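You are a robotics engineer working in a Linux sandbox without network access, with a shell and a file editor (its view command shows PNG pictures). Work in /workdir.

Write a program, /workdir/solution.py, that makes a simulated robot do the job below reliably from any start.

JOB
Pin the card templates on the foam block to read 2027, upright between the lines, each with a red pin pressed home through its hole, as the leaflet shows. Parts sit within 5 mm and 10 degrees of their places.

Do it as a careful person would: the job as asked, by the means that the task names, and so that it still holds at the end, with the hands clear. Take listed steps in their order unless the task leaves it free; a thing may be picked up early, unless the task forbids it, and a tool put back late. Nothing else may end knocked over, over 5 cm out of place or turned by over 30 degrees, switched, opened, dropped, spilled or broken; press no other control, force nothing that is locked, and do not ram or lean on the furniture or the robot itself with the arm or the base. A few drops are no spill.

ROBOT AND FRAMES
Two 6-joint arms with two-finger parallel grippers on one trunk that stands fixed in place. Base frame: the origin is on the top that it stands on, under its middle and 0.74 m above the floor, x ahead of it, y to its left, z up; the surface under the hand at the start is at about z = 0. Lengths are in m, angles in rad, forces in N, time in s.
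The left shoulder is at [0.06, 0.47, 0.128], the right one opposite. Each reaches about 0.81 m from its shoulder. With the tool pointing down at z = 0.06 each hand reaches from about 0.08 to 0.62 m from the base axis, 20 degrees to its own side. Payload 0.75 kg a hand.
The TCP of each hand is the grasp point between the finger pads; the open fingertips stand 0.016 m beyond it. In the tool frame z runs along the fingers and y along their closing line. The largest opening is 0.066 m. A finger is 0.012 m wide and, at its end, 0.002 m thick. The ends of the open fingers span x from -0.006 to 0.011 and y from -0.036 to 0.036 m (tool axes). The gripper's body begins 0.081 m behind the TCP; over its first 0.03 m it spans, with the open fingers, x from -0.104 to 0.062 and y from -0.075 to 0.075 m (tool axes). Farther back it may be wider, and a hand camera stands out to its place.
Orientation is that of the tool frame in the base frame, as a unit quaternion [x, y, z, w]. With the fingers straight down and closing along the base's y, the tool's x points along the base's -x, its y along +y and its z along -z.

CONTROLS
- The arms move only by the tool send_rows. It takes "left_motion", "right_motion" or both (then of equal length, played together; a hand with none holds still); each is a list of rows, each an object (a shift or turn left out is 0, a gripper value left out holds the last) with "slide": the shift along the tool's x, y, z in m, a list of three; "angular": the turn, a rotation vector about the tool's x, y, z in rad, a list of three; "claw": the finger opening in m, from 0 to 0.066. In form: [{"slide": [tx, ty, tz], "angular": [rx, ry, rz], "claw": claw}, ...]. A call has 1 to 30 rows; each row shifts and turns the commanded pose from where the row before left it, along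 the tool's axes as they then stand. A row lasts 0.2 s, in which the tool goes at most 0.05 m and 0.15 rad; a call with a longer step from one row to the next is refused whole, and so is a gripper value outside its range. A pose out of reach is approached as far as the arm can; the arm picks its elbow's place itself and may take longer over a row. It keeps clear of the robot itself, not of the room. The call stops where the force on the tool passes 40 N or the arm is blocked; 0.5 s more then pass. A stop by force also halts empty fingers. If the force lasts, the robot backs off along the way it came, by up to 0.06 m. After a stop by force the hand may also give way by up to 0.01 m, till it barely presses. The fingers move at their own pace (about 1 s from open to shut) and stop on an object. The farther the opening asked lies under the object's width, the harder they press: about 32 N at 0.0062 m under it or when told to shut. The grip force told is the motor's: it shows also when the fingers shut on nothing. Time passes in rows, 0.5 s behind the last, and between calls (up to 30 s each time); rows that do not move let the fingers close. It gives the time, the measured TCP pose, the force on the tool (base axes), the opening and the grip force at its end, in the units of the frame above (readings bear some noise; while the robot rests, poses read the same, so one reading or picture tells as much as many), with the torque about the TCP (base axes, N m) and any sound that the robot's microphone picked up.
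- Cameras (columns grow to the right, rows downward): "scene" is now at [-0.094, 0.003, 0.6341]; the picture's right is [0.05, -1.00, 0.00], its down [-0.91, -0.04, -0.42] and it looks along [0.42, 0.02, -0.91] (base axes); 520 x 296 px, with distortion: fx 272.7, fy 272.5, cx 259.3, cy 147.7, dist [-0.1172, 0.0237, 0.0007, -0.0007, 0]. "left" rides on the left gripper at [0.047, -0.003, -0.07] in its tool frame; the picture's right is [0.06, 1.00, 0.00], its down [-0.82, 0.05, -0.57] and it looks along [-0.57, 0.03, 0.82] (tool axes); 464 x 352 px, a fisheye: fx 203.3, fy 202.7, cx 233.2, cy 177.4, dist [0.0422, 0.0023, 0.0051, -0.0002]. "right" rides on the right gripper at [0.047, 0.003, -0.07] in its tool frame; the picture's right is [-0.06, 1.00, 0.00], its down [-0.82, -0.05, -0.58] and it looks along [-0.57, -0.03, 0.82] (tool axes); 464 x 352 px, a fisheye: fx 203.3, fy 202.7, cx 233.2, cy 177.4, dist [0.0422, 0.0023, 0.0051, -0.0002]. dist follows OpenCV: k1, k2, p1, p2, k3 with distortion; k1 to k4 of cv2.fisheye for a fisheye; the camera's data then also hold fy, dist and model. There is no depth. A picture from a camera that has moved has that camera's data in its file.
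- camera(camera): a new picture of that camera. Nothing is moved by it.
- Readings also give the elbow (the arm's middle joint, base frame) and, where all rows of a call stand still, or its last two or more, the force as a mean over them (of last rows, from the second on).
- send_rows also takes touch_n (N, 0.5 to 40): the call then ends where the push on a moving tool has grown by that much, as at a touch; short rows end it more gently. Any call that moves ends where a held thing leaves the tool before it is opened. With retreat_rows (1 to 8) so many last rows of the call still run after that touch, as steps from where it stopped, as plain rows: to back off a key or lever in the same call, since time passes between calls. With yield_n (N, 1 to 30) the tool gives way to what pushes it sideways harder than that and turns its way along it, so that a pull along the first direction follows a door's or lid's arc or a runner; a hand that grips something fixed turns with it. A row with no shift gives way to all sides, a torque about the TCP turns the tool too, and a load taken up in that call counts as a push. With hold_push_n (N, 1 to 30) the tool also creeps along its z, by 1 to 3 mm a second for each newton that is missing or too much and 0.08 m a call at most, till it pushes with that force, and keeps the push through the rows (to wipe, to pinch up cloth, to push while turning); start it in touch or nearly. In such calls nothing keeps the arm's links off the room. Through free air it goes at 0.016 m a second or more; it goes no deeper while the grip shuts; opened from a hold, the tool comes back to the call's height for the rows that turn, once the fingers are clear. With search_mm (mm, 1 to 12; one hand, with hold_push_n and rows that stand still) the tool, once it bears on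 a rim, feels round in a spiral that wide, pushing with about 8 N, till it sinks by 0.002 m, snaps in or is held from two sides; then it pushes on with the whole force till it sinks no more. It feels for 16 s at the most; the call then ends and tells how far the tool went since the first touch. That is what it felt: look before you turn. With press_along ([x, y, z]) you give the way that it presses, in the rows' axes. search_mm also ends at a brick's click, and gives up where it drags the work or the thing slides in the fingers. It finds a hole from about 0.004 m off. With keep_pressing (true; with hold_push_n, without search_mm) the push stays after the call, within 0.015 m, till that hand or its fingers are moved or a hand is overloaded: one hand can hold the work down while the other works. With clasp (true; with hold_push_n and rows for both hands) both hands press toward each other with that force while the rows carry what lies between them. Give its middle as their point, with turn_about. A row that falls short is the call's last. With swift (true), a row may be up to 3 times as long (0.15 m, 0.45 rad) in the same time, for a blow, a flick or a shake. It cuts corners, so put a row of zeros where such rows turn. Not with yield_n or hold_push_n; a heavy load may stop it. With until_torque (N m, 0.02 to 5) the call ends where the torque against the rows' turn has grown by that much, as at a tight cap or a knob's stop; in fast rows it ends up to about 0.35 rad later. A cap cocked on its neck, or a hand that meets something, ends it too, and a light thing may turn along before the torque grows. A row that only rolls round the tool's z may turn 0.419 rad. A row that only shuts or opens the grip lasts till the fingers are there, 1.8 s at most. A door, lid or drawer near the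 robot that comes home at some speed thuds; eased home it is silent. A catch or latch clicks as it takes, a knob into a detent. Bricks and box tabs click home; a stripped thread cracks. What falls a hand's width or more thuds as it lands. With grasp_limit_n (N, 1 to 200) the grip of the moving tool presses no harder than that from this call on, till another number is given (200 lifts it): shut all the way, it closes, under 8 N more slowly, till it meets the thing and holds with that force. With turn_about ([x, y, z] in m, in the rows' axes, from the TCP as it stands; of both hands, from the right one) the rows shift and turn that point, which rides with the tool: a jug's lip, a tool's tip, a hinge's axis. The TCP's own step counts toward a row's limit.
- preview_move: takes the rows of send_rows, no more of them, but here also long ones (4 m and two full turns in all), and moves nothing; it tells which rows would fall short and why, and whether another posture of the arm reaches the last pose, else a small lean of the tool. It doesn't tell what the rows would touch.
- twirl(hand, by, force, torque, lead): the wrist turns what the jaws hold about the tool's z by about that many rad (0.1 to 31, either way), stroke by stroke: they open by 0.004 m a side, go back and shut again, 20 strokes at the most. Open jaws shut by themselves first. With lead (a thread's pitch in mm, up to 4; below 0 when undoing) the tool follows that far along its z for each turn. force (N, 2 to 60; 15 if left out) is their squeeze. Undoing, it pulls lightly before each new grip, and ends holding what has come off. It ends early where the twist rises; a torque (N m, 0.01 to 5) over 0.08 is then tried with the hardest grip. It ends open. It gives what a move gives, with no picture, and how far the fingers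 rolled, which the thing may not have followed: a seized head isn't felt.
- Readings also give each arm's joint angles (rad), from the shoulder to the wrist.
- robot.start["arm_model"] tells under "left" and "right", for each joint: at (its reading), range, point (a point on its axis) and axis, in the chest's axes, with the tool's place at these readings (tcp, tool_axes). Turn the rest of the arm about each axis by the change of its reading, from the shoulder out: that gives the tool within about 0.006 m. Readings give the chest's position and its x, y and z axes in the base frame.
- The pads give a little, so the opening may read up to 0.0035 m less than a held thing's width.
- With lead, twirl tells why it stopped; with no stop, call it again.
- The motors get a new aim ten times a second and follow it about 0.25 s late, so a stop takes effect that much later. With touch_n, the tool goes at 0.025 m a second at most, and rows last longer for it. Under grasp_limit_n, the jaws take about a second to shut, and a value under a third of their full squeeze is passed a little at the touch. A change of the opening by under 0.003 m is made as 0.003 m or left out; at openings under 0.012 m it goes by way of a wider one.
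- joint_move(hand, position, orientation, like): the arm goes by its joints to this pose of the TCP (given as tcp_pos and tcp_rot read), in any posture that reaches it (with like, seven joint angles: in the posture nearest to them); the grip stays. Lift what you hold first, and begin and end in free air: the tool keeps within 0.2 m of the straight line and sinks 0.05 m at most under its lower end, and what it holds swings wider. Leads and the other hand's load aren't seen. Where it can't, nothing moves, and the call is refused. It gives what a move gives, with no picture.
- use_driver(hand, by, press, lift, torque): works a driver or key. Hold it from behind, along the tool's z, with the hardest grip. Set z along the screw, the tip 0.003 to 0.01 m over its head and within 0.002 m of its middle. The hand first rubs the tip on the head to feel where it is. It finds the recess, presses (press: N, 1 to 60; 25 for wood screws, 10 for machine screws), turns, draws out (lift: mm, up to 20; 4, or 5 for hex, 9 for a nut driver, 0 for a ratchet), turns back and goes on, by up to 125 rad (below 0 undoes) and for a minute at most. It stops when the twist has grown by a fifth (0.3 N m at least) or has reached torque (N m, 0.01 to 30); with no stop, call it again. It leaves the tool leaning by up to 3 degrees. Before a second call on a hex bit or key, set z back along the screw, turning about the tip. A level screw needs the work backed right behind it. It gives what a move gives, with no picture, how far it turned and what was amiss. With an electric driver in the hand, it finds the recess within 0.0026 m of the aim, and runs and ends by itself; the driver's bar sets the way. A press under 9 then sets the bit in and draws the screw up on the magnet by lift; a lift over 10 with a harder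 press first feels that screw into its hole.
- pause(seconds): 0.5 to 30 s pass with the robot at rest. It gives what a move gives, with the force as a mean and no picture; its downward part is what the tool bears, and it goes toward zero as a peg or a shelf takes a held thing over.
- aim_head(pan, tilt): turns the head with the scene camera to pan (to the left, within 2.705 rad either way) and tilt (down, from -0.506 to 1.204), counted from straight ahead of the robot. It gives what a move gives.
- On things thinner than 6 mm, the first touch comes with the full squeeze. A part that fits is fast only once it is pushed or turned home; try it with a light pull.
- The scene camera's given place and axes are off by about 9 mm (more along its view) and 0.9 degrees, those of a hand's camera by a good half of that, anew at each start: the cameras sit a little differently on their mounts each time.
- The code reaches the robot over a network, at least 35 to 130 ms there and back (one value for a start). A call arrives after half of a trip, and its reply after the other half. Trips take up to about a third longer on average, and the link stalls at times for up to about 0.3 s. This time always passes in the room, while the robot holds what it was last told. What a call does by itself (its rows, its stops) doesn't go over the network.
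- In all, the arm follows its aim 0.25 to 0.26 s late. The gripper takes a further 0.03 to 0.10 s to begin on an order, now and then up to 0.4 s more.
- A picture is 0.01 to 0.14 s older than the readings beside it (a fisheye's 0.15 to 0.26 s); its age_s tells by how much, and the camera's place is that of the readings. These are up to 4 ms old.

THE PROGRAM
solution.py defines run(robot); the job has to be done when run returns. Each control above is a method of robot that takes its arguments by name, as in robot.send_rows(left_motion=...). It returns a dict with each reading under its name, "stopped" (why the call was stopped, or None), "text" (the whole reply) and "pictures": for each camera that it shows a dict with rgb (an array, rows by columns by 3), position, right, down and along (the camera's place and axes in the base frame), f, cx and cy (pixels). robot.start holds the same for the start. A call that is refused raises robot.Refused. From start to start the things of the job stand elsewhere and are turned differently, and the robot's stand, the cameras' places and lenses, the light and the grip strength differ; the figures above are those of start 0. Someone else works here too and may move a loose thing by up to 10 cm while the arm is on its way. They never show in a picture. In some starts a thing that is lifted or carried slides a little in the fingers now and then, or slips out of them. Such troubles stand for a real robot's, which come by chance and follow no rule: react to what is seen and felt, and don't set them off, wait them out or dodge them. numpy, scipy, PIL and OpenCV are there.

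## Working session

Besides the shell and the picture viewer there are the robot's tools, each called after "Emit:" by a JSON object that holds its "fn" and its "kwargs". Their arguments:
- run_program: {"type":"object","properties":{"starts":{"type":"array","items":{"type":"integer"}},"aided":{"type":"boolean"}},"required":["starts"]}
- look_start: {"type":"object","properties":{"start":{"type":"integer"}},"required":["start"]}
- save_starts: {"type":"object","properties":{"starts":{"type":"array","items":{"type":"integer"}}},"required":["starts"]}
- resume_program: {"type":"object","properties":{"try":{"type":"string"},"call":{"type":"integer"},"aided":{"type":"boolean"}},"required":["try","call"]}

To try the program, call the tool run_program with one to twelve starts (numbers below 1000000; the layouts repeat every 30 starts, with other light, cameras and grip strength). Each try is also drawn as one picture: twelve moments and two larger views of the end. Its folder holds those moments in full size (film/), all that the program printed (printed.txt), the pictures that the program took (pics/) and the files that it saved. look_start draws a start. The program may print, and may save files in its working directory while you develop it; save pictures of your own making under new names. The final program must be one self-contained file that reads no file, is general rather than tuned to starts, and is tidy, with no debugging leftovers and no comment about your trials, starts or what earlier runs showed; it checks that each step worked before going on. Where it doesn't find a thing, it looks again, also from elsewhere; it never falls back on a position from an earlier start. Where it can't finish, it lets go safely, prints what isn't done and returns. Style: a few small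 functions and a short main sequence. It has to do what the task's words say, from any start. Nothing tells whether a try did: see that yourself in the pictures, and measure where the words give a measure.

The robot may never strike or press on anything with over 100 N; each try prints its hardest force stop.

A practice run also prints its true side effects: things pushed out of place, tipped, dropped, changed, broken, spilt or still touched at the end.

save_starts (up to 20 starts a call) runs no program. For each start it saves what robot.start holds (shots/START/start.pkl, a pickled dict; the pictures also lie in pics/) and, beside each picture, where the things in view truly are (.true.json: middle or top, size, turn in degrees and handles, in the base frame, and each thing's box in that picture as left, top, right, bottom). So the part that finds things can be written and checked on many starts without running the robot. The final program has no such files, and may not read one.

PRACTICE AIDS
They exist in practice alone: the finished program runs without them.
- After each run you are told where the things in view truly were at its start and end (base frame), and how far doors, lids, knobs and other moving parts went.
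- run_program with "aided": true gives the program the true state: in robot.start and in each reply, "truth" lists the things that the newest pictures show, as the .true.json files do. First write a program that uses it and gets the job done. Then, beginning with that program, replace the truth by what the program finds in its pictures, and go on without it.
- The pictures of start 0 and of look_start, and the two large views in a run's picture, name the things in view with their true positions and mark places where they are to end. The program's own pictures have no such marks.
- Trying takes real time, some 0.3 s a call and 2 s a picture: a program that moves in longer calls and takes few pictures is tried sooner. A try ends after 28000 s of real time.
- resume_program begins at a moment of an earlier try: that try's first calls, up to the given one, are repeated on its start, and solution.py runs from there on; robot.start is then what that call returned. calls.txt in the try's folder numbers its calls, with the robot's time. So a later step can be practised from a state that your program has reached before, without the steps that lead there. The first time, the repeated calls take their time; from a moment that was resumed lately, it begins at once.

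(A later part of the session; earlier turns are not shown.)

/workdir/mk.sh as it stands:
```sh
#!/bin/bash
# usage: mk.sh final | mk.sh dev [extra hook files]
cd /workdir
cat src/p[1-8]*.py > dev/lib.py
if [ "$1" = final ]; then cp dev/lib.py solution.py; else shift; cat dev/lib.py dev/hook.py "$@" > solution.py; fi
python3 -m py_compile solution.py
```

```bash
cd /workdir; cat src/p3_view.py src/p4_arm.py
```

```text
# ---------------------------------------------------------------- pictures

FINE, COARSE = (4, 2.5, 1.5, 1.5), (9, 6, 4, 2.5, 2, 1.5)
KNOWN = spread(0.001, 0.001, 0.01, 0.01)


def sample(image, pixels):
    return map_coordinates(image, [pixels[..., 1], pixels[..., 0]], order=1, cval=np.nan)


def picture_pose(picture):
    axes = np.array([picture["right"], picture["down"], picture["along"]], float).T
    return frame(1000 * np.array(picture["position"]), Rotation.from_matrix(axes).as_rotvec())


def shifts(half, step):
    """Level twists on a grid, from which to start a fit."""
    return np.pad(lattice(half, (step, step)), ((0, 0), (3, 1)))


def find_edges(image, pixels, across, is_line, reach):
    """How far outward of each pixel the edge or dark line lies, and whether there is one."""
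    steps = np.arange(-reach - 2.5, reach + 2.6, 0.5)
    cut = sample(image, pixels[:, None] + steps[:, None] * unit(across)[:, None])
    edge = (cut[:, 1:-7] + cut[:, 2:-6] + cut[:, 3:-5] - cut[:, 5:-3] - cut[:, 6:-2] - cut[:, 7:-1]) / 3
    sides = cut[:, :-8], cut[:, 8:]
    line = (sides[0] + sides[1]) / 2 - cut[:, 4:-4]
    steps, response = steps[4:-4], np.where(is_line[:, None], line, edge)
    rows = np.arange(len(pixels))
    best = np.nan_to_num(response * (1 - 0.3 * (steps / reach) ** 2))[:, 1:-1].argmax(1) + 1
    a, b, c = (response[rows, best + i] for i in (-1, 0, 1))
    offset = steps[best] + 0.5 * np.clip((c - a) / np.maximum(2 * (2 * b - a - c), 1e-6), -1, 1)
    seen = np.isfinite(offset)
    strong = np.percentile(b[seen & ~is_line], 85) if (seen & ~is_line).any() else 0
    even = np.abs(sides[0] - sides[1])[rows, best] < 0.8 * b
    return np.nan_to_num(offset), seen, seen & np.where(is_line, even & (b > 8), b > max(0.3 * strong, 12))


class Head:
    """The scene camera: its given pose, and what is known of the error in that."""

    def __init__(self, picture):
        self.given = picture_pose(picture)
        self.error, self.cov = np.zeros(6), spread(1, 1, 9, 15)

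    def camera(self, error):
        return twisted(self.given, error), np.eye(6)


class View:
    """A picture, with the head or arm that carries its camera."""

    def __init__(self, picture, owner):
        self.lens, self.owner, self.rgb = picture, owner, picture["rgb"].astype("float32")
        self.hidden = np.zeros(self.rgb.shape[:2], "uint8")

    @property
    def camera(self):
        return self.owner.camera(self.owner.error)[0]

    def hide(self, borders, camera):
        """Leave out what lies within these borders or outside the lens's circle."""
        self.hidden[:] = 1
        cv2.circle(self.hidden, (int(self.lens["cx"]), int(self.lens["cy"])), self.hidden.shape[1] // 2 - 5, 0, -1)
        for border in borders:
            points = np.linspace(border, np.roll(border, -1, 0), 8, axis=1).reshape(-1, 3)
            cv2.fillPoly(self.hidden, [self.pixels(points, camera).round().astype("int32")], 1)
        self.hidden = cv2.dilate(self.hidden, np.ones((3, 3)))

    def image(self, shape):
        return np.where(self.hidden * shape.MASKED, np.nan, shape.colour(self.rgb))

    def pixels(self, points, camera=None):
        x, y, z = np.moveaxis(placed(inverse(self.camera if camera is None else camera), points), -1, 0)
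        k, radius = self.lens["dist"], np.hypot(x, y) + 1e-9
        if self.lens["model"] == "fisheye":
            angle = np.arctan2(radius, z)
            scale = angle * np.polyval([*k[::-1], 1], np.minimum(angle ** 2, 2)) / radius
            u, v = x * scale, y * scale
        else:
            x, y = x / z, y / z
            r2 = np.minimum(x * x + y * y, 2)
            scale = np.polyval([k[4], k[1], k[0], 1], r2)
            u = x * scale + 2 * k[2] * x * y + k[3] * (r2 + 2 * x * x)
            v = y * scale + 2 * k[3] * x * y + k[2] * (r2 + 2 * y * y)
        return np.stack([self.lens["f"] * u + self.lens["cx"], self.lens["fy"] * v + self.lens["cy"]], -1)

    def from_above(self, image, centre, half, step=1.0):
        """The image redrawn on the level plane through centre, with each cell's place."""
        x, y = np.meshgrid(*(np.arange(-h, h + 0.1, step) for h in half), indexing="ij")
        places = centre + np.stack([x, y, 0 * x], -1)
        return np.nan_to_num(sample(image, self.pixels(places))), places

    def behind(self, point, height):
        """The place at this height that shows where the point does."""
        ray = point - self.camera[:3, 3]
        return point + ray * (height - point[2]) / ray[2]

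    def trace(self, shape, pose, camera, reach):
        """The shape as it would show: points, normals, which are lines, pixels, pixels per mm outward."""
        eye = placed(inverse(pose), camera[:3, 3])
        edges, lines = shape.outline(eye), shape.dark_lines(eye, reach)
        points, normals = (np.vstack(part) for part in zip(edges, lines))
        points, normals = placed(pose, points), normals @ pose[:3, :3].T
        pixels = self.pixels(points, camera)
        across = 10 * (self.pixels(points + 0.1 * normals, camera) - pixels)
        return points, normals, np.arange(len(points)) >= len(edges[0]), pixels, across

    def settle(self, shape, guess, prior, change, reaches, held):
        """Draw an outline onto the edges near it; change holds the twist, the camera's error and the blur."""
        image = self.image(shape)
        for reach in reaches:
            pose = twisted(guess, change[:6])
            camera, basis = self.owner.camera(self.owner.error + change[6:-1])
            points, normals, is_line, pixels, across = self.trace(shape, pose, camera, reach)
            offset, seen, found = find_edges(image, pixels, across, is_line, reach)
            by_pose, by_camera = (np.c_[np.cross(points - origin[:3, 3], normals), normals]
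                                  * np.linalg.norm(across, axis=1)[:, None] for origin in (pose, camera))
            slope = np.c_[by_pose, -by_camera @ basis * (not held), ~is_line]
            wanted = offset + slope[:, :-1] @ change[:-1]
            for scale in np.linspace(0.6, 0.2, 5) * reach:
                weight = found / (1 + ((wanted - slope @ change) / scale) ** 2) / (0.35 * reach) ** 2
                information = prior + slope.T @ (slope * weight[:, None])
                change = np.linalg.solve(information, slope.T @ (weight * wanted))
        matched, surprise = (found & (np.abs(wanted - slope @ change) < 0.7)).sum(), change @ prior @ change
        match = matched / max(seen.sum(), len(seen) / 5, 12) * (surprise < 60)
        return matched - surprise / 2, match, change, information

    def fit(self, shape, guess, doubt, reaches=FINE, starts=np.zeros((1, 6)), least=0.5, held=False):
        """Fit a shape's outline and return its pose, or None if too little of it is there.

        The camera's error is refined in the same go, unless the thing moves with the camera.
        """
        owner = self.owner
        prior = np.linalg.inv(block_diag(doubt, owner.cov, [[0.2 ** 2]]))
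        tries = [self.settle(shape, guess, prior, np.pad(start, (0, len(prior) - 6)), reaches, held)
                 for start in starts]
        _, self.match, change, information = max(tries, key=lambda result: result[0])
        if self.match < least:
            return None
        cov = np.linalg.inv(information)
        self.doubt, owner.cov, owner.error = cov[:6, :6], cov[6:-1, 6:-1], owner.error + change[6:-1]
        return twisted(guess, change[:6])

    def expect(self, shape, *where, **options):
        """Fit a shape that has to be there."""
        pose = self.fit(shape, *where, **options)
        if pose is None:
            raise Trouble(f"the {shape.name} is not seen where it should be")
        return pose

    def slide(self, shape, guess, moves):
        """The guess, moved to where the shape's outline has the most contrast."""
        image = self.image(shape)
        points, _, _, _, across = self.trace(shape, guess, self.camera, np.inf)
        pixels, step = self.pixels(points + moves[:, None]), 2.5 * unit(across)
        contrast = np.nan_to_num(sample(image, pixels - step) - sample(image, pixels + step))
        return shifted(guess, moves[np.clip(contrast, -50, 50).mean(1).argmax()])


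# ---------------------------------------------------------------- the arms

JOINTS = [0, 1, 3, 4, 5, 6]
DEAD_BAND = np.array([4.5, 10, 4.5, 0, 0, 0]) / 1000
STIFFNESS = np.array([100, 230, 190, 90, 90, 15]) * 1000.0
WAIST_LIMIT = 76.5 * DEG
JOINT_ERROR = np.array([1.2, 1.5, 1.5, 2.5, 2.5, 2.5]) * DEG
FINGERTIP = np.array([8.8, 0, 16.5])
TRAVEL_Z = 100.0


def tool_at(tip, heading, lean):
    """The tool with its fingertips at tip, its camera toward heading and leaning that way (degrees)."""
    turn = frame(turn=(0, lean * DEG, 0)) @ frame(turn=(np.pi, 0, 0))
    return yawed(tip, heading * DEG) @ turn @ frame(-FINGERTIP)


def tip_of(tool):
    return placed(tool, FINGERTIP)


def rows_between(start, end):
    """The fewest rows that lead from one pose to the other."""
    step = twist_between(np.eye(4), inverse(start) @ end)
    count = int(max(np.linalg.norm(step[:3]) / 0.145, np.linalg.norm(step[3:]) / 48)) + 1
    turn, shift = step[:3] / count, step[3:] / count / 1000
    return [{"slide": placed(frame(turn=-i * turn), shift).tolist(), "angular": turn.tolist()}
            for i in range(count)]


class Arm:
    """One arm: its kinematics, its friction, the error in its readings, and what it holds."""

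    def __init__(self, robot, side):
        self.robot, self.side, self.reply = robot, side, robot.start
        self.sign = 1 if side == "left" else -1
        model, chest = robot.start["arm_model"][side], np.array(robot.start["chest position"])
        self.zero, self.limits = np.array(model["at"])[JOINTS], np.array(model["range"])[JOINTS]
        self.pivots = 1000 * (np.array(model["point"])[JOINTS] + chest)
        self.axes = unit(np.array(model["axis"])[JOINTS])
        self.tool = frame(1000 * (model["tcp"] + chest),
                          Rotation.from_matrix(np.transpose(model["tool_axes"])).as_rotvec())
        self.joints = self.solve(self.read_pose(), self.zero)
        self.aim, self.heading = self.joints, np.zeros(6)
        self.mount = inverse(self.read_pose()) @ picture_pose(robot.start["pictures"][side])
        self.calibrated, self.load, self.held, self.width = False, None, None, 0
        self.forget()

    def forget(self):
        self.error, self.cov = np.zeros(9), np.diag(np.r_[JOINT_ERROR, 12, 12, 4] ** 2)
        self.looked_from = self.joints

    def read(self, name):
        return np.array(self.reply[f"{self.side}_{name}"])

    def read_pose(self):
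        return frame(1000 * self.read("tcp_pos"), Rotation.from_quat(self.read("tcp_rot")).as_rotvec())

    @property
    def opening(self):
        return 1000 * float(self.read("opening"))

    def forward(self, joints, end=np.eye(4)):
        """The pose of something fixed to the tool, and its twist for each joint's turn."""
        chain, axes, pivots = np.eye(4), [], []
        for axis, pivot, angle in zip(self.axes, self.pivots, joints - self.zero):
            axes.append(chain[:3, :3] @ axis)
            pivots.append(placed(chain, pivot))
            chain = chain @ frame(pivot, axis * angle) @ frame(-pivot)
        pose = chain @ self.tool @ end
        return pose, np.c_[axes, np.cross(axes, pose[:3, 3] - pivots)].T

    def solve(self, goal, joints):
        scale = np.r_[200, 200, 200, 1, 1, 1]
        for _ in range(40):
            pose, slope = self.forward(joints)
            miss, slope = twist_between(pose, goal) * scale, slope * scale[:, None]
            if np.abs(miss).max() < 0.005:
                return joints
            step = np.linalg.solve(slope.T @ slope + np.eye(6), slope.T @ miss)
            joints = joints + step / max(1, 2 * np.abs(step).max())
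        raise Trouble(f"the {self.side} hand cannot reach there")

    def joints_for(self, goal):
        """The readings at which the tool truly has this pose, with the elbow up."""
        wrist = placed(goal, [0, 0, -200]) - self.pivots[1]
        waist = np.arctan2(-self.sign * wrist[1], wrist[0])
        roll = waist + self.sign * np.arctan2(-goal[0, 1], goal[1, 1])
        seed = np.array([waist, 0.3, 1.1, 0, 1.7, (roll + np.pi) % (2 * np.pi) - np.pi])
        return self.solve(shifted(goal, -self.error[6:]), seed) - self.error[:6]

    def room(self, goal):
        """How many mm the wrist is then from the limits of its reach; below 0 if beyond them."""
        try:
            joints = self.joints_for(goal)
        except Trouble:
            return -100
        wrist = placed(self.forward(joints)[0], [0, 0, -200]) - self.pivots[1]
        stops = np.minimum(joints - self.limits[:, 0], self.limits[:, 1] - joints).min()
        return min(600 - np.linalg.norm(wrist), (WAIST_LIMIT - joints[0]) * np.hypot(*wrist[:2]), 200 * stops)

    def camera(self, error):
        pose, slope = self.forward(self.joints + error[:6], self.mount)
        return shifted(pose, error[6:]), np.c_[slope, np.eye(6)[:, 3:]]

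    def pose_at(self, joints):
        return shifted(self.forward(joints + self.error[:6])[0], self.error[6:])

    @property
    def pose(self):
        return self.pose_at(self.joints)

    def look(self):
        moved = np.abs(self.joints - self.looked_from)
        drift = 0.002 + 0.02 * np.minimum(moved + 0.3 * moved.max(), 0.8)
        self.cov, self.looked_from = self.cov + np.diag(np.r_[drift, 0, 0, 0] ** 2), self.joints
        view = View(self.robot.camera(camera=self.side)["pictures"][self.side], self)
        view.hide(Fingers(self.opening).borders, self.mount)
        return view

    def calibrate(self):
        """Learn from the fingertips in the picture where the camera truly sits on the hand."""
        view, shape = self.look(), Fingers(self.opening)
        view.rgb = np.maximum(view.rgb, self.robot.start["pictures"][self.side]["rgb"])
        guess = view.slide(shape, self.pose, lattice((12, 12, 24), (1.2, 1.2, 2)) @ view.camera[:3, :3].T)
        seen = view.expect(shape, guess, spread(0.3, 0.3, 5, 5), (3, 2, 1.5, 1.5), held=True)
        self.mount, self.calibrated = inverse(seen) @ self.pose @ self.mount, True

    def send(self, aims, claw=None, **options):
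        """Play the rows that lead through these joint aims."""
        poses = [self.forward(aim)[0] for aim in [self.aim, *aims]]
        rows = [row for start, end in zip(poses, poses[1:]) for row in rows_between(start, end)]
        if claw is not None:
            rows[0]["claw"] = claw / 1000
        for first in range(0, len(rows), 30):
            self.reply = self.robot.send_rows(**{f"{self.side}_motion": rows[first:first + 30]}, **options)
            if self.reply["stopped"]:
                break
        self.joints, self.aim = self.solve(self.read_pose(), self.read("joint angles")[JOINTS]), aims[-1]
        if self.reply["stopped"] or "short by" in self.reply["text"]:
            self.aim, self.heading = self.joints, np.zeros(6)
            reason = self.reply["stopped"] or f"the {self.side} hand fell short of its aim"
            if self.load and "left the tool" in reason:
                self.release()
            raise Trouble(reason)

    def drive(self, way, speed, claw=None, still=2, bend=lambda joints: joints):
        """Turn the joints by this much, first taking up the friction of those that turn back."""
        span = twist_between(self.forward(self.joints)[0], self.forward(self.joints + way)[0])
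        count = int(max(np.linalg.norm(span[3:]), 320 * np.linalg.norm(way)) / speed) + 1
        heading = np.where(np.abs(way) > 0.002, np.sign(way), self.heading)
        lead, self.heading = self.aim - self.joints + (heading - self.heading) * DEAD_BAND, heading
        aims = [bend(self.joints + way * (i + 1) / count) + lead for i in range(count)]
        self.send(aims + aims[-1:] * still, claw)

    def move(self, goal, speed=10):
        self.drive(self.joints_for(goal) - self.joints, speed)

    def slide(self, shift, speed, still=2):
        goal = shifted(self.forward(self.joints)[0], shift)
        self.drive(self.solve(goal, self.joints) - self.joints, speed, still=still)

    def aloft(self, joints):
        """These joints, with the shoulder raised so far that the fingertips pass over everything."""
        lack = max(TRAVEL_Z - tip_of(self.pose_at(joints))[2], 0)
        return joints + np.eye(6)[1] * lack / self.forward(joints, frame(FINGERTIP))[1][5, 1]

    def travel(self, goal, claw=None):
        """Rise, and go above the goal without dipping on the way."""
        lack = TRAVEL_Z - tip_of(self.pose)[2]
        if lack > 8:
            self.slide(UP * min(lack, 40), 20, still=0)
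        if lack > 48:
            self.drive(self.aloft(self.joints) - self.joints, 30, still=0)
        end = self.joints_for(raised(goal, np.clip(TRAVEL_Z - tip_of(goal)[2], 0, 40)))
        self.drive(self.aloft(end) - self.joints, 35, claw, bend=self.aloft)

    def slope(self):
        """The way up from the tool along which no big joint has to turn back on coming down."""
        outward = unit((placed(self.pose, [0, 0, -200]) - self.pivots[1]) * [1, 1, 0])
        return UP + 0.15 * (outward + np.cross(UP, outward))

    def descend(self, point, target, heights):
        """Bring a point of the tool down toward the target by stages, correcting at each."""
        for height in heights:
            self.slide(target + height * self.slope() - placed(self.pose, point), 3, still=1)

    def press(self, force, line, sag):
        """Push straight down with this force, on the upright line through a pose of the readings."""
        depth = self.forward(self.joints)[0][2, 3] - line[2, 3]
        joints = self.solve(shifted(line, UP * depth), self.joints)
        aim = joints + sag - force * self.forward(joints)[1][5] / STIFFNESS
        self.send([self.aim + (aim - self.aim) * part for part in (0.25, 0.5, 0.75, 1, 1)])

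    def grip(self, shape, pose, width):
        self.load, self.held, self.width = shape, inverse(self.pose) @ pose, width
        self.send([self.aim] * 2, 0, grasp_limit_n=shape.SQUEEZE)
        self.check_grip()

    def check_grip(self):
        if abs(self.opening - self.width) > 4:
            self.release()
            raise Trouble(f"the {self.side} hand has no proper hold")

    def release(self):
        """Open the fingers a little and rise clear."""
        self.load = None
        self.send([self.aim] * 2, min(max(self.width + 6, 22), 66), grasp_limit_n=200)
        self.slide(UP * 28, 6)

    def lowest(self):
        """The height of the lowest point of the load and the fingertips."""
        tips = FINGERTIP + [[0, self.width / 2, 0], [0, -self.width / 2, 0]]
        return placed(self.pose, np.vstack([placed(self.held, self.load.points), tips]))[:, 2].min()
```

```bash
cd /workdir; cat src/p5_find.py src/p6_bench.py
```

```text
# ---------------------------------------------------------------- finding things

def likely_poses(view, shape, centre, half, yaws, least=0.55):
    """Where a flat shape may lie, level with centre and near it: (likeness, pose), best first."""
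    step, radius = shape.GRAIN, shape.RADIUS // shape.GRAIN * shape.GRAIN
    image, places = view.from_above(view.image(shape), centre + UP * shape.TOP, np.add(half, radius), step)
    cells = int(radius / step)
    grid = np.stack(np.mgrid[-cells:cells + 1, -cells:cells + 1], -1) * step
    beyond = shape.beyond(grid.reshape(-1, 2)).reshape(grid.shape[:2]).astype("float32") / step
    scores = []
    for yaw in yaws:
        turn = cv2.getRotationMatrix2D((cells, cells), yaw / DEG, 1)
        turned = cv2.warpAffine(beyond, turn, beyond.shape, borderValue=99)
        scores.append(cv2.matchTemplate(image, np.clip(0.5 - turned / 2, 0, 1), cv2.TM_CCOEFF_NORMED,
                                        mask=(turned < 6).astype("float32")))
    scores = np.nan_to_num(scores, posinf=0)
    best = scores.max(0)
    peaks = np.argwhere((best == cv2.dilate(best, np.ones((25, 25)))) & (best > least))
    found = [(best[i, j], yawed(places[i + cells, j + cells] - UP * shape.TOP, yaws[scores[:, i, j].argmax()]))
             for i, j in peaks]
    return sorted(found, key=lambda item: -item[0])


def red_spots(view, centre, half):
    """The places, level with centre, of red patches of about a pin's size."""
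    image, places = view.from_above(view.rgb[..., 0] - 1.7 * view.rgb[..., 1], centre, half)
    count, labels, stats, _ = cv2.connectedComponentsWithStats((image > 20).astype("uint8"))
    return [places[labels == i].mean(0) for i in range(1, count) if 40 < stats[i, cv2.CC_STAT_AREA] < 900]


def find_foam(views):
    for view in views:
        for _, guess in likely_poses(view, FOAM, np.array([200, 0, FOAM_Z]), (150, 220), np.arange(-45, 46, 5) * DEG):
            pose = view.fit(FOAM, guess, spread(0.01, 3, 10, 0.01), FINE, shifts((5, 5), 5), least=0.4)
            if pose is not None:
                return pose
    raise Trouble("the block is not in sight")


# ---------------------------------------------------------------- the bench

PINNED_Z = 72.0
SPARE_PLACES = [yawed((100, y, BOARD_Z - FOAM_Z), yaw * DEG)
                for yaw in (0, 45, -45, 90, -90, 120, -120, 180) for y in (0, 60, -60, 110)]
HOUSINGS = np.vstack([lattice((15, 24, 0), (10, 8, 1)) + (50, 0, -53),
                      lattice((80, 75, 0), (16, 15, 1)) + (-22, 0, -81)])


def hand_points(opening):
    """Points on the outside of the fingers, the camera and the gripper's body."""
    fingers = [np.linspace(border[1:7], border[2:8], 4).reshape(-1, 3) for border in Fingers(opening).borders]
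    return np.vstack([*fingers, HOUSINGS])


def at_least(tool, height):
    return raised(tool, max(height - tip_of(tool)[2], 0))


class Bench:
    """The robot at its work: where the block is, what is in the way, and how far the job is."""

    def __init__(self, robot):
        self.robot, self.foam, self.pinned, self.setbacks = robot, None, 0, 0
        self.left, self.right = self.arms = Arm(robot, "left"), Arm(robot, "right")

    @property
    def card(self):
        return DIGITS[self.pinned]

    @property
    def slot(self):
        return self.foam @ frame(SLOTS[self.pinned])

    @property
    def hole(self):
        return placed(self.foam, HOLES[self.pinned])

    @property
    def spare_places(self):
        """Poses on the free part of the board, between the block and the leaflet."""
        return [self.foam @ place for place in SPARE_PLACES]

    def ground(self, points, pins=False):
        """The height of the kit under each point."""
        boxes = np.array(BOXES + [(x, y, 8, 8, PINNED_Z) for x, y, _ in HOLES[:self.pinned * pins]])
        away = placed(inverse(self.foam), points)[..., None, :2] - boxes[:, :2]
        return ((np.abs(away) < boxes[:, 2:4]).all(-1) * boxes[:, 4]).max(-1)

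    def resting(self, view, point, height):
        """The place on the ground above which a point of that height shows like this one."""
        for level in (FOAM_Z, RAIL_Z, REST_Z, BOARD_Z, 0):
            place = view.behind(point, level + height) - UP * height
            if self.ground(place) >= level:
                return place

    def clearance(self, tool, opening):
        """By how much the hand clears the kit; only the fingertips may bear on it."""
        points = hand_points(opening)
        needed = np.clip((FINGERTIP[2] - points[:, 2]) / 3 - 5, -5, 4)
        points = placed(tool, points)
        return (points[:, 2] - self.ground(points, pins=True) - needed).min()

    def suited(self, ways):
        """The ways, (arm, tool pose, ...), that are clear and in easy reach; failing that, those that barely are."""
        for room, slack in ((15, 0), (3, 4)):
            found = False
            for way in ways:
                arm, tools, opening = way[:3]
                if all(self.clearance(tool, opening) > -slack
                       and arm.room(tool) > room and arm.room(raised(tool, 40)) > room for tool in tools):
                    found = True
                    yield way
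            if found:
                return

    def choose(self, ways, purpose):
        for way in self.suited(ways):
            return way
        raise Trouble(f"no hand can get to {purpose}")

    def free_arms(self, point):
        """The empty hands, that on the point's side first."""
        return [arm for arm in self.arms[::1 if point[1] > -60 else -1] if arm.load is None]

    def send_in(self, arm, goal, claw=None):
        """Travel with one hand while the other keeps out of the way."""
        self.park(self.right if arm is self.left else self.left)
        arm.travel(goal, claw)

    def needle_is_in(self, arm):
        point = placed(arm.pose, arm.held[:3, 3])
        return arm.load is PIN and point[2] < self.ground(point) - 2 and point[2] > RAIL_Z

    def park(self, arm):
        """Take the hand aside; it keeps only a pin that is ready to go in."""
        if arm.load and self.needle_is_in(arm):
            arm.release()
        if arm.load not in (None, PIN):
            self.set_down(arm, self.spare_places)
        goal = tool_at((250, 340 * arm.sign, 170), 0, 0)
        if np.linalg.norm(tip_of(arm.pose) - tip_of(goal)) > 35:
            arm.travel(goal, None if arm.load else 66)

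    def set_down(self, arm, places):
        """Lay the load on the board, at the first of these poses that the hand gets to."""
        ways = [(arm, [place @ inverse(arm.held)], arm.width) for place in places]
        _, (tool,), _ = self.choose(ways, "a free place")
        arm.travel(tool)
        arm.move(raised(tool, 30))
        arm.descend(FINGERTIP, tip_of(arm.pose) + UP * (BOARD_Z - 1 - arm.lowest()), (8, 0))
        arm.release()

    def scenes(self):
        """Pictures by the head camera with the hands aside, straight ahead first."""
        for pan, tilt in ((0, 1.05), (0.4, 1.15), (-0.4, 1.15)):
            for arm in self.arms:
                self.park(arm)
            self.robot.aim_head(pan=pan, tilt=tilt)
            picture = self.robot.camera(camera="scene")["pictures"]["scene"]
            yield View(picture, Head(picture))

    def views(self):
        """Pictures of the board for as long as more are asked for: by the head, then by the hands."""
        for view in self.scenes():
            view.fit(FOAM, self.foam, KNOWN, FINE, shifts((8, 8), 8), least=0.3)
            yield view
        for x, y in product((-10, 100), (200, 0, -200)):
            view = self.look_at(placed(self.foam, (x, y, 40)))
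            if view is not None:
                yield view

    def sight(self, arm):
        """A picture by the hand, with the arm's error corrected by the block in it."""
        view = arm.look()
        view.expect(FOAM, self.foam, KNOWN, COARSE, shifts((10, 10), 10), least=0.3)
        return view

    def look_at(self, point):
        """A close picture of a place, if a hand can get above it."""
        ways = [(arm, [at_least(tool_at(point + UP * 33, heading * arm.sign, lean), height)], 66)
                for height, arm, lean, heading in product((60, 85), self.free_arms(point), (20, 32), (20, 0, 50, 80))]
        for arm, (tool,), _ in self.suited(ways):
            self.send_in(arm, raised(tool, 12), 66)
            arm.move(raised(tool, 12), 15)
            return self.sight(arm) if self.ground(point) == FOAM_Z else arm.look()

    def orient(self):
        """Find the block, and let each arm learn from it how far its readings are off."""
        self.foam = find_foam(self.scenes())
        for arm in (self.right, self.left):
            arm.forget()
            place = (50 - 15 * (self.setbacks % 3), 110 * arm.sign, 70)
            self.send_in(arm, self.foam @ tool_at(place, 20 * arm.sign, 10))
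            if not arm.calibrated:
                arm.calibrate()
            arm.look().expect(FOAM, self.foam, KNOWN, (14, *COARSE), shifts((30, 30), 15))
```

```bash
cd /workdir; cat src/p7_cards.py src/p8_pins.py
```

```text
# ---------------------------------------------------------------- handling

def pick(bench, arm, shape, pose, grip, width):
    """Close in on a thing, measuring it anew as the hand comes down, and grip it."""
    doubt = spread(0.01 + 0.3 * tilt_of(pose) / DEG, 2, 2, 0.7)
    bench.send_in(arm, pose @ grip, opening_for(width))
    for height in (45, 22):
        arm.move(shifted(pose @ grip, arm.slope() * height))
        pose = arm.look().expect(shape, pose, doubt, COARSE, shifts((8, 8), 8))
    for heights in ((12, 5), (0,)):
        arm.descend(FINGERTIP, tip_of(pose @ grip), heights)
        pose = arm.look().expect(shape, pose, doubt, least=0.4)
    arm.grip(shape, pose, width)


def opening_for(width):
    return min(width + 11, 66)


def lift(bench, shape, pose, goals):
    """Take up a lying thing by a grip that also suits one of the goals; return the arm and that goal."""
    turn = bench.setbacks // 2 % len(shape.grips)
    ways = []
    for arm, flip, (point, heading, width), lean in product(
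            bench.free_arms(pose[:3, 3]), (0, 180), shape.grips[turn:] + shape.grips[:turn], (20, 27, 34, 10, 0)):
        grip = yawed((*point, shape.GRIP_HEIGHT), (heading + flip) * DEG) @ tool_at((2, 0, 0), 0, lean)
        ways.append((arm, [pose @ grip], opening_for(width), grip, width))
    ways = [(arm, [goal @ grip], opening, grip, width, goal)
            for goal, (arm, _, opening, grip, width) in product(goals, bench.suited(ways))]
    arm, _, _, grip, width, goal = bench.choose(ways, f"the {shape.name}")
    pick(bench, arm, shape, pose, grip, width)
    arm.slide(UP * 20, 5)
    measure_load(arm, arm.look())
    return arm, goal


def measure_load(arm, view):
    """Learn how the thing now sits in the fingers."""
    arm.check_grip()
    pose = view.expect(arm.load, arm.pose @ arm.held, spread(2.5, 2.5, 2, 1), COARSE[1:], shifts((5, 5), 5), held=True)
    arm.held = inverse(arm.pose) @ pose


# ---------------------------------------------------------------- the cards

YAWS = np.arange(-180, 180, 12) * DEG
TILTS = np.pad(lattice((25, 25), (25, 25)) * DEG, ((0, 0), (0, 4)))


def examine_card(bench, place):
    """The pose of the next digit's card from a close look at a place, or None if it is not there."""
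    card, view = bench.card, bench.look_at(place)
    for _, guess in likely_poses(view, card, place, (25, 25), YAWS, 0.45)[:2] if view else []:
        pose = view.fit(card, guess, spread(15, 10, 10, 10), COARSE, TILTS, least=0.7, held=True)
        if pose is not None and tilt_of(pose) < 5 * DEG:
            start = np.r_[0, 0, 0, view.behind(pose[:3, 3], place[2]) - place]
            pose = view.fit(card, yawed(place, yaw_of(pose)), spread(0.01, 3, 4, 0.5), COARSE, [start])
        if pose is not None:
            return hole_end_first(view, pose) if card is NOUGHT else pose


def hole_end_first(view, pose):
    """The nought's outline fits either way round; its hole tells which is right."""
    def card_colour(pose):
        points = NOUGHT.hole + UP * NOUGHT.TOP + lattice((1, 1, 0), (1, 1, 1))
        return sample(NOUGHT.colour(view.rgb), view.pixels(placed(pose, points))).mean()
    return min(pose, pose @ yawed(0, np.pi), key=card_colour)


def find_card(bench):
    """The pose of a loose card of the next digit: one on the block first, else the nearest."""
    taken, slot = placed(bench.foam, SLOTS[:bench.pinned]), bench.slot[:3, 3]
    for view in bench.views():
        ranked = []
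        for likeness, guess in likely_poses(view, bench.card, placed(bench.foam, (40, 0, -25)), (165, 370), YAWS, 0.6):
            place = bench.resting(view, guess[:3, 3], 0)
            if all(distance(place, other) > 20 for other in taken):
                ranked.append((likeness < 0.77 and place[2] < FOAM_Z - 1, distance(place, slot), place))
        for *_, place in sorted(ranked, key=lambda item: item[:2])[:4]:
            pose = examine_card(bench, place)
            if pose is not None:
                return pose
    raise Trouble(f"no loose {bench.card.name} is in sight")


def lies_well(bench, pose, tolerance):
    """Whether the card lies upright in its slot, with its hole over the block's."""
    turn = np.linalg.norm(twist_between(bench.slot, pose)[:3])
    return distance(placed(pose, bench.card.hole), bench.hole) < tolerance and turn < 5.5 * DEG


def place_card(bench, arm, goal):
    """Lower the card with its hole over the block's, and let it go."""
    arm.travel(shifted(goal @ inverse(arm.held), arm.slope() * 30))
    measure_load(arm, bench.sight(arm))
    arm.move(shifted(goal @ inverse(arm.held), arm.slope() * 18), 8)
    for heights in ((9, 5), (2.5, 0.3)):
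        measure_load(arm, bench.sight(arm))
        hole = placed(arm.held, bench.card.hole)
        arm.descend(hole, bench.hole + UP * (placed(arm.pose, hole)[2] - arm.lowest()), heights)
    arm.release()


def lay_card(bench):
    """Bring the next digit's card into its slot, and return its pose there.

    A hand at the end of its reach lets the card down slanting, or leaves it on the board for the other.
    """
    card, pose = bench.card, find_card(bench)
    goals = [raised(bench.slot, abs(tilt) / 2) @ frame(turn=(0, tilt * DEG, 0)) for tilt in (0, 4, -4, 8, -8, 12, -12)]
    for tolerance in (1.9, 1.9, 1.9, 2.2, 2.5):
        if lies_well(bench, pose, tolerance):
            return pose
        arm, goal = lift(bench, card, pose, goals + bench.spare_places)
        if goal[2, 3] < RAIL_Z:
            bench.set_down(arm, [goal, *bench.spare_places])
            pose = find_card(bench)
        else:
            place_card(bench, arm, goal)
            pose = bench.sight(arm).expect(card, bench.slot, spread(0.01, 5, 4, 0.1), COARSE, shifts((6, 6), 6))
    raise Trouble(f"the {card.name} does not come to lie over its hole")


# ---------------------------------------------------------------- the pins

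HEADINGS = (-35, -20, -50, -65, -78, -5)
STANDING_GRIPS = [tool_at((1, 0, 15.3), 0, lean) for lean in (30, 35, 40)]
LYING_GRIPS = [tool_at((0, 0, 16), 0, lean) for lean in (55, 60, 65)]
PIN_WIDTH, STANDING_DEPTH, HOME_DEPTH = 11.5, 14.5, 13.0


def point_first(view, pose):
    """A lying pin's head looks much the same either way round; the needle tells which is right."""
    def streak(pose):
        image = view.rgb.mean(2)
        points = lattice((4, 0, 0), (1, 1, 1)) + (16, 0, LYING_PIN.AXIS[2, 3])
        cut = np.array([sample(image, view.pixels(placed(pose, points + (0, y, 0)))).mean()
                        for y in np.arange(-4, 4.1, 0.5)])
        left, middle, right = cut[:-8], cut[4:-4], cut[8:]
        return np.nan_to_num(np.abs(2 * middle - left - right) - np.abs(left - right)).max()
    return max(pose, pose @ yawed(0, np.pi), key=streak)


def examine_pin(bench, place):
    """The shape and pose of a pin from a close look at a place, or None if there is none."""
    view = bench.look_at(place + UP * 8)
    spots = red_spots(view, place + UP * 8, (35, 35)) if view else []
    if not spots:
        return None
    place = min(spots, key=lambda spot: distance(spot, place)) - UP * 8
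    if place[2] == RAIL_Z or distance(place, bench.hole) < 12:
        doubt = spread(0.01, 0.01, 4, 0.5 if place[2] == RAIL_Z else 6)
        pose = view.fit(PIN, frame(place - UP * STANDING_DEPTH), doubt, COARSE, shifts((4, 4), 4), least=0.6)
        if pose is not None:
            return PIN, pose
    turns = np.outer(np.arange(-90, 90, 15) * DEG, [0, 0, 1, 0, 0, 0])
    pose = view.fit(LYING_PIN, frame(place), spread(0.01, 90, 4, 1), COARSE[1:], turns, least=0.55)
    return None if pose is None else (LYING_PIN, point_first(view, pose))


def find_pin(bench):
    """The shape and pose of a loose pin: one on the block first, then those in the holder."""
    taken = placed(bench.foam, HOLES[:bench.pinned])
    for view in bench.views():
        places = [bench.resting(view, spot, 8) for spot in red_spots(view, placed(bench.foam, (30, 0, -16)), (170, 400))]
        places = [place for place in places if all(distance(place, other) > 10 for other in taken)]
        for place in sorted(places, key=lambda place: (-place[2], place[1]))[:5]:
            found = examine_pin(bench, place)
            if found:
                return found
    raise Trouble("no loose pin is in sight")


def pin_ways(bench, poses, grips):
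    """The ways for the right hand to take a pin at one of these poses and press it home."""
    return [(bench.right, [pose @ grip, yawed(bench.hole - UP * HOME_DEPTH, heading * DEG) @ grip],
             opening_for(PIN_WIDTH), pose, grip) for grip, heading, pose in product(grips, HEADINGS, poses)]


def take_standing_pin(bench, pose):
    poses = [yawed(pose[:3, 3], heading * DEG) for heading in (-25, -50, 0, -75)]
    *_, pose, grip = bench.choose(pin_ways(bench, poses, STANDING_GRIPS), "the pin")
    pick(bench, bench.right, PIN, pose, grip, PIN_WIDTH)


def take_lying_pin(bench, pose):
    """Grip a lying pin from behind; if it lies badly for that, lay it down better first."""
    if not any(bench.suited(pin_ways(bench, [pose @ LYING_PIN.AXIS], LYING_GRIPS))):
        ways = pin_ways(bench, [place @ LYING_PIN.AXIS for place in bench.spare_places], LYING_GRIPS)
        goals = [way[3] @ inverse(LYING_PIN.AXIS) for way in islice(bench.suited(ways), 8)]
        arm, goal = lift(bench, LYING_PIN, pose, goals)
        bench.set_down(arm, [goal, *goals])
        _, pose = examine_pin(bench, goal[:3, 3]) or find_pin(bench)
    arm, *_, grip = bench.choose(pin_ways(bench, [pose @ LYING_PIN.AXIS], LYING_GRIPS), "the lying pin")
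    pick(bench, arm, LYING_PIN, pose, LYING_PIN.AXIS @ grip, PIN_WIDTH)
    arm.load, arm.held = PIN, arm.held @ LYING_PIN.AXIS


def measure_pin(arm, own, side):
    """Learn how the pin sits in the fingers, from the hand's own picture and one from the side."""
    arm.check_grip()
    pose, doubt = arm.pose @ arm.held, spread(1.5, 0.01, 1.5, 1.5)
    for view, shape, reaches, widen in ((own, PIN, COARSE[1:], 5), (own, NEEDLE, FINE[1:], 1),
                                        (side, FLANGE, FINE[1:], 1), (side, NEEDLE, (2, 1.5, 1.5), 1)):
        seen = view.fit(shape, pose, doubt, reaches, least=0.35, held=True)
        if seen is not None:
            pose, doubt = seen, widen * view.doubt + spread(0.1, 0.01, 0.1, 0.1)
    arm.held = inverse(arm.pose) @ pose


def steer_pin(bench, laid):
    """Bring the needle's point into the card's hole while the left hand watches from the side."""
    arm, hole = bench.right, bench.hole
    bench.sight(arm)
    pin = arm.pose @ arm.held
    upright = frame(hole + arm.slope() * 22, np.cross(pin[:3, 2], UP)) @ frame(-pin[:3, 3])
    arm.move(upright @ arm.pose, 8)
    bench.sight(arm)
    for heights in ((13, 8), (4,), (1.5,)):
        mouth = (hole + placed(laid, bench.card.hole)) / 2 + UP * Card.TOP
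        arm.descend(arm.held[:3, 3], mouth, heights)
        view = bench.sight(arm)
        laid = view.expect(bench.card, laid, spread(0.01, 1, 1, 0.01), FINE)
        if not lies_well(bench, laid, 3):
            raise Trouble(f"the {bench.card.name} has left its place")
        measure_pin(arm, view, bench.sight(bench.left))
    arm.descend(arm.held[:3, 3], (hole + placed(laid, bench.card.hole)) / 2, (-0.5,))


def press_pin(bench):
    """Press the pin in, step by step harder; tell whether its needle has entered."""
    arm = bench.right
    miss = bench.hole - placed(arm.pose, arm.held[:3, 3])
    line, sag = shifted(arm.forward(arm.joints)[0], miss), arm.aim - arm.joints
    for force in (3, 6, 8, 10, 11, 12, 13, 14, 15, 16, 18):
        arm.press(force, line, sag)
        depth = (bench.hole - placed(arm.pose, arm.held[:3, 3]))[2]
        stuck = depth < 2 and (force > 11 or force > 7 and arm.read("ft_force")[2] > 9)
        if stuck or depth > HOME_DEPTH + 1:
            break
    arm.press(0, line, sag)
    return not stuck


def watch(bench, pin):
    """Post the left hand where it sees the hole from the side of a pin held in this pose."""
    side = yaw_of(pin) / DEG + 105
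    bench.left.travel(tool_at(placed(yawed(bench.hole, side * DEG), (150, 0, 45)), side, 30), 66)
    bench.sight(bench.left)


def insert_pin(bench, laid):
    """Carry the pin to the hole and press it in, aiming anew if it stands on the rim."""
    arm = bench.right
    arm.slide(UP * 25, 3)
    homes = [yawed(bench.hole - UP * HOME_DEPTH, heading * DEG) for heading in HEADINGS]
    _, (tool,), _ = bench.choose([(arm, [home @ inverse(arm.held)], 22) for home in homes], "the hole")
    watch(bench, tool @ arm.held)
    arm.travel(shifted(tool, arm.slope() * 43))
    for _ in range(3):
        steer_pin(bench, laid)
        if press_pin(bench):
            return
        arm.slide(UP * 12, 3)
    raise Trouble("the needle does not find the hole")


def pin_card(bench, laid):
    """Press a pin home through the card, and see that it is home."""
    arm, hole = bench.right, bench.hole
    if arm.load is None:
        shape, pose = find_pin(bench)
        (take_standing_pin if shape is PIN else take_lying_pin)(bench, pose)
    if bench.needle_is_in(arm):
        watch(bench, arm.pose @ arm.held)
        press_pin(bench)
    else:
        insert_pin(bench, laid)
    arm.release()
    pin = bench.sight(bench.left).expect(PIN, frame(hole - UP * 12), spread(1, 0.01, 1, 3), COARSE[1:])
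    if hole[2] - pin[2, 3] < HOME_DEPTH - 1.2:
        raise Trouble("the pin is not home yet")


# ---------------------------------------------------------------- the job

def clear_away(bench):
    """Put down whatever is still held, and take both hands aside."""
    for arm, _ in product(bench.arms, range(3)):
        try:
            if arm.load:
                bench.set_down(arm, bench.spare_places)
            bench.park(arm)
        except (Trouble, bench.robot.Refused) as trouble:
            print(f"Trouble in taking the {arm.side} hand aside: {trouble}.")


def run(robot):
    bench = Bench(robot)
    while bench.pinned < len(DIGITS) and bench.setbacks < 10:
        try:
            bench.orient()
            while bench.pinned < len(DIGITS):
                pin_card(bench, lay_card(bench))
                bench.pinned += 1
        except (Trouble, robot.Refused) as trouble:
            print(f"Setback at digit {bench.pinned + 1}: {trouble}.")
            bench.setbacks += 1
    clear_away(bench)
    if bench.pinned < len(DIGITS):
        print("Not done: the digits", ", ".join(card.name for card in DIGITS[bench.pinned:]), "are not pinned.")
    else:
        print("All four digits are pinned.")
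```

```bash
cd /workdir; cat dev/hook.py; cat dev/sum.sh; ls dev runs | head -120
```

```text
# ---- dev hooks
import re, pickle, time, copy, os, builtins, traceback
np.set_printoptions(precision=1, suppress=True, linewidth=200)
LOG=[]
_F=open('log.txt','w')
def log(*a): builtins.print(*a,file=_F,flush=True)
def print(*a):
    log('!!',*a); builtins.print(*a)
    if 'Setback' in a[0]: log('   at',[f.name+':%d'%f.lineno for f in traceback.extract_tb(__import__('sys').exc_info()[2])][1:])
def show(p):
    if p is None: return 'None'
    e=Rotation.from_matrix(p[:3,:3]).as_euler('xyz',degrees=True)
    return '(%.1f %.1f %.1f | %.1f %.1f %.1f)'%(*p[:3,3],*e)
def sname(s): return s.name if isinstance(s,Card) else type(s).__name__
def overlay(view,shape,pose,col):
    if not hasattr(view,'im'): view.im=cv2.resize(view.lens['rgb'][...,::-1],None,fx=2,fy=2,interpolation=cv2.INTER_CUBIC)
    px=view.trace(shape,pose,view.camera,1.5)[3]
    for u in np.round((px+0.5)*2-0.5).astype(int):
        if 0<=u[0]<view.im.shape[1] and 0<=u[1]<view.im.shape[0]: view.im[u[1],u[0]]=col
_vinit=View.__init__
def vinit(s,p,o):
    _vinit(s,p,o); s.n=len(LOG); st={k:copy.deepcopy(v) for k,v in o.__dict__.items() if k not in('robot','reply','load')}
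    LOG.append(dict(pic=p,state=st,fits=[],truth=TRUTH[0],call=SPY[0].n,foam=BENCH[0].foam,pinned=BENCH[0].pinned,reply={k:v for k,v in getattr(o,'reply',{}).items() if k not in('pictures','truth','arm_model')}))
View.__init__=vinit
_fit=View.fit
def fit(s,shape,guess,doubt,*a,**k):
    s.match=0; before=s.camera; r=_fit(s,shape,guess,doubt,*a,**k)
    LOG[s.n]['fits'].append((sname(shape),guess,doubt,a,k,r,s.match))
    d=twist_between(before,s.camera)
    log('    v%d %s %s m=%.2f %s cam %s %s'%(s.n,getattr(s.owner,'side','h')[0],sname(shape),s.match,show(r) if r is not None else 'NONE '+show(guess),d[:3]/DEG,d[3:]))
    overlay(s,shape,guess if r is None else r,(255,0,255) if r is None else (0,255,0)); cv2.imwrite('v%03d.jpg'%s.n,s.im,[1,88])
    return r
View.fit=fit
TRUTH=[None]; SPY=[None]; BENCH=[None]
class Spy:
    def __init__(s,robot): s.r=robot; s.start=robot.start; s.Refused=robot.Refused; TRUTH[0]=robot.start.get('truth'); s.n=0; s.clock=0
    def __getattr__(s,name):
        def call(**k):
            r=getattr(s.r,name)(**k); s.n+=1; s.clock=r.get('clock',s.clock)
            if name=='camera': TRUTH[0]=r.get('truth')
            t=' '.join(l for l in r['text'].split('\n') if not re.match(r"(clock|chest|head pan|(left|right)_|(left|right) joints allow)",l)).strip()
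            if r.get('stopped') or (t and name=='send_rows' and t!='heard: snap'): log('  #%d'%s.n,t[:200])
            return r
        return call
def truth(*names):
    T=TRUTH[0] or []; b=[t for t in T if 'block' in t['name']]
    L=['%s %s %d %d'%(t['name'].split()[-1],np.round(np.array(t['centre'])*1000).astype(int),t['yaw'],t['tilt']) for t in T if any(n in t['name'] for n in names)]
    if L: log('     true','; '.join(L))
SENDS=[]
_send=Arm.send
def send(s,aims,*a,**k):
    try: return _send(s,aims,*a,**k)
    finally: SENDS.append(dict(side=s.side,n=s.robot.n,aim=aims[-1],joints=s.joints,F=s.read('ft_force'),pose=s.pose,opening=s.opening,load=s.load and s.load.name,text=s.reply['stopped']))
Arm.send=send
_binit=Bench.__init__
def binit(s,r): BENCH[0]=s; _binit(s,r)
Bench.__init__=binit
def wrap(owner,name,before=None,after=None):
    f=owner[name] if isinstance(owner,dict) else getattr(owner,name)
    def g(*a,**k):
        if before: before(*a,**k)
        r=f(*a,**k)
        if after: after(r,*a,**k)
        return r
    owner.__setitem__(name,g) if isinstance(owner,dict) else setattr(owner,name,g)
G=globals()
def tool_txt(t):
    z=-t[:3,2]; return 'h%d l%d'%(np.arctan2(-t[0,1]*-1,t[1,1]*-1)/DEG,np.arccos(z[2])/DEG)
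STATE={}
wrap(G,'lay_card',lambda b: log('SLOT',b.pinned,'call',SPY[0].n,'t %.0f'%SPY[0].clock))
wrap(G,'find_card',after=lambda r,b:(log('  found card',show(inverse(b.foam)@r)),truth('card','block') if b.setbacks else 0))
wrap(G,'find_pin',after=lambda r,b:(log('  found',sname(r[0]),show(inverse(b.foam)@r[1])),truth('pin','block') if b.setbacks or r[0] is not PIN else 0))
def _pick(b,arm,shape,pose,grip,width): STATE['grip']=grip; log('  pick',arm.side,sname(shape),'w',width,tool_txt(pose@grip),'call',SPY[0].n)
wrap(G,'pick',_pick)
wrap(Arm,'grip',lambda s,shape,pose,w: log('  miss',tip_of(s.pose)-tip_of(pose@STATE['grip']),'F',s.read('ft_force')),lambda r,s,*a: log('  grip %.1f'%s.opening,s.read('grasp_force')))
def _ml(r,arm,*a):
    d=inverse(STATE['held'])@arm.held
    if np.linalg.norm(d[:3,3])>1.5 or tilt_of(d)>2.5*DEG or abs(yaw_of(d))>2.5*DEG: log('  inhand shift',show(d),'%.1f'%arm.opening)
def _mp(r,arm,*a):
    p=arm.pose@arm.held; log('  two-view',show(inverse(STATE['held'])@arm.held),'tip',p[:3,3]-BENCH[0].hole,'tilt %.1f'%(tilt_of(p)/DEG),[t['tilt'] for t in TRUTH[0] or [] if 'pin' in t['name'] and t['centre'][2]>.066])
wrap(G,'measure_load',lambda arm,*a: STATE.update(held=arm.held),_ml)
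wrap(G,'measure_pin',lambda arm,*a: STATE.update(held=arm.held),_mp)
wrap(G,'place_card',lambda b,arm,goal: log('  place tilt %.0f'%(tilt_of(goal)/DEG),tool_txt(goal@inverse(arm.held)),'call',SPY[0].n))
def _lw(r,b,pose,tol):
    d=placed(pose,b.card.hole)-b.hole
    if tol<2.9 and np.linalg.norm(d)<40: log(' RESULT card',b.pinned,d[:2],'yaw %.1f'%(yaw_of(inverse(b.slot)@pose)/DEG),r)
wrap(G,'lies_well',after=_lw)
def _pr(r,s,force,*a):
    at=placed(s.pose,s.held[:3,3])-BENCH[0].hole; STATE['push'].append('%d:%s%.0f%s'%(force,at if force in(3,0) else '%.1f/'%at[2],s.read('ft_force')[2],'*'*('snap' in s.reply['text'])))
wrap(Arm,'press',after=_pr)
wrap(G,'press_pin',lambda b: STATE.update(push=[tool_txt(b.right.pose),str(placed(b.right.pose,b.right.held[:3,3])-b.hole)]),lambda r,b: log('  push',' '.join(STATE['push']),r))
wrap(Bench,'set_down',lambda b,arm,places: log('  set_down',arm.side,arm.load.name,show(inverse(b.foam)@places[0]),'call',SPY[0].n))
wrap(G,'pin_card',after=lambda r,b,laid: log(' RESULT pin',b.pinned,LOG[-1]['fits'][-1][5][:3,3]-b.hole,'m %.2f'%LOG[-1]['fits'][-1][6]))
_run=run
def run(robot):
    t=time.process_time(); SPY[0]=Spy(robot)
    try: _run(SPY[0])
    finally:
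        pickle.dump(LOG,open('log.pkl','wb')); pickle.dump(SENDS,open('sends.pkl','wb')); log('END cpu',round(time.process_time()-t),'views',len(LOG),'t %.0f'%SPY[0].clock)
#!/bin/bash
# usage: sum.sh run pattern
for d in /workdir/runs/$1_*; do echo "== $(basename $d)"; grep -E "$2" $d/log.txt | cut -c1-${3:-220}; done
dev:
a1.py
a2.py
a3.py
a4.py
a5.py
a6.py
a7.py
a8.py
b1.py
base.py
e1.py
ed.py
g.npy
hook.py
k1.py
kin.py
lib.py
mont.py
plot.py
prev.py
q1.py
q2.py
q3.py
q4.py
q5.py
q6.py
q7.py
r1.py
replay.py
sum.sh
t1.py
vis0.py
x0.py
x1.py
x2.py
x3.py
x4.py

runs:
002_start1
004_start0
005_start0
008_start25
009_start1
010_start1
011_start1
012_start1
013_start1
014_start1
015_start1
016_start1
017_start1
018_start1
019_start1
020_start1
020_start2
020_start3
020_start4
021_start1
021_start2
021_start4
022_start10
022_start11
022_start12
022_start13
022_start14
022_start5
022_start6
022_start7
022_start8
022_start9
023_start11
023_start30
```

```bash
cd /workdir; ./mk.sh dev
```

```text
(no output)
```

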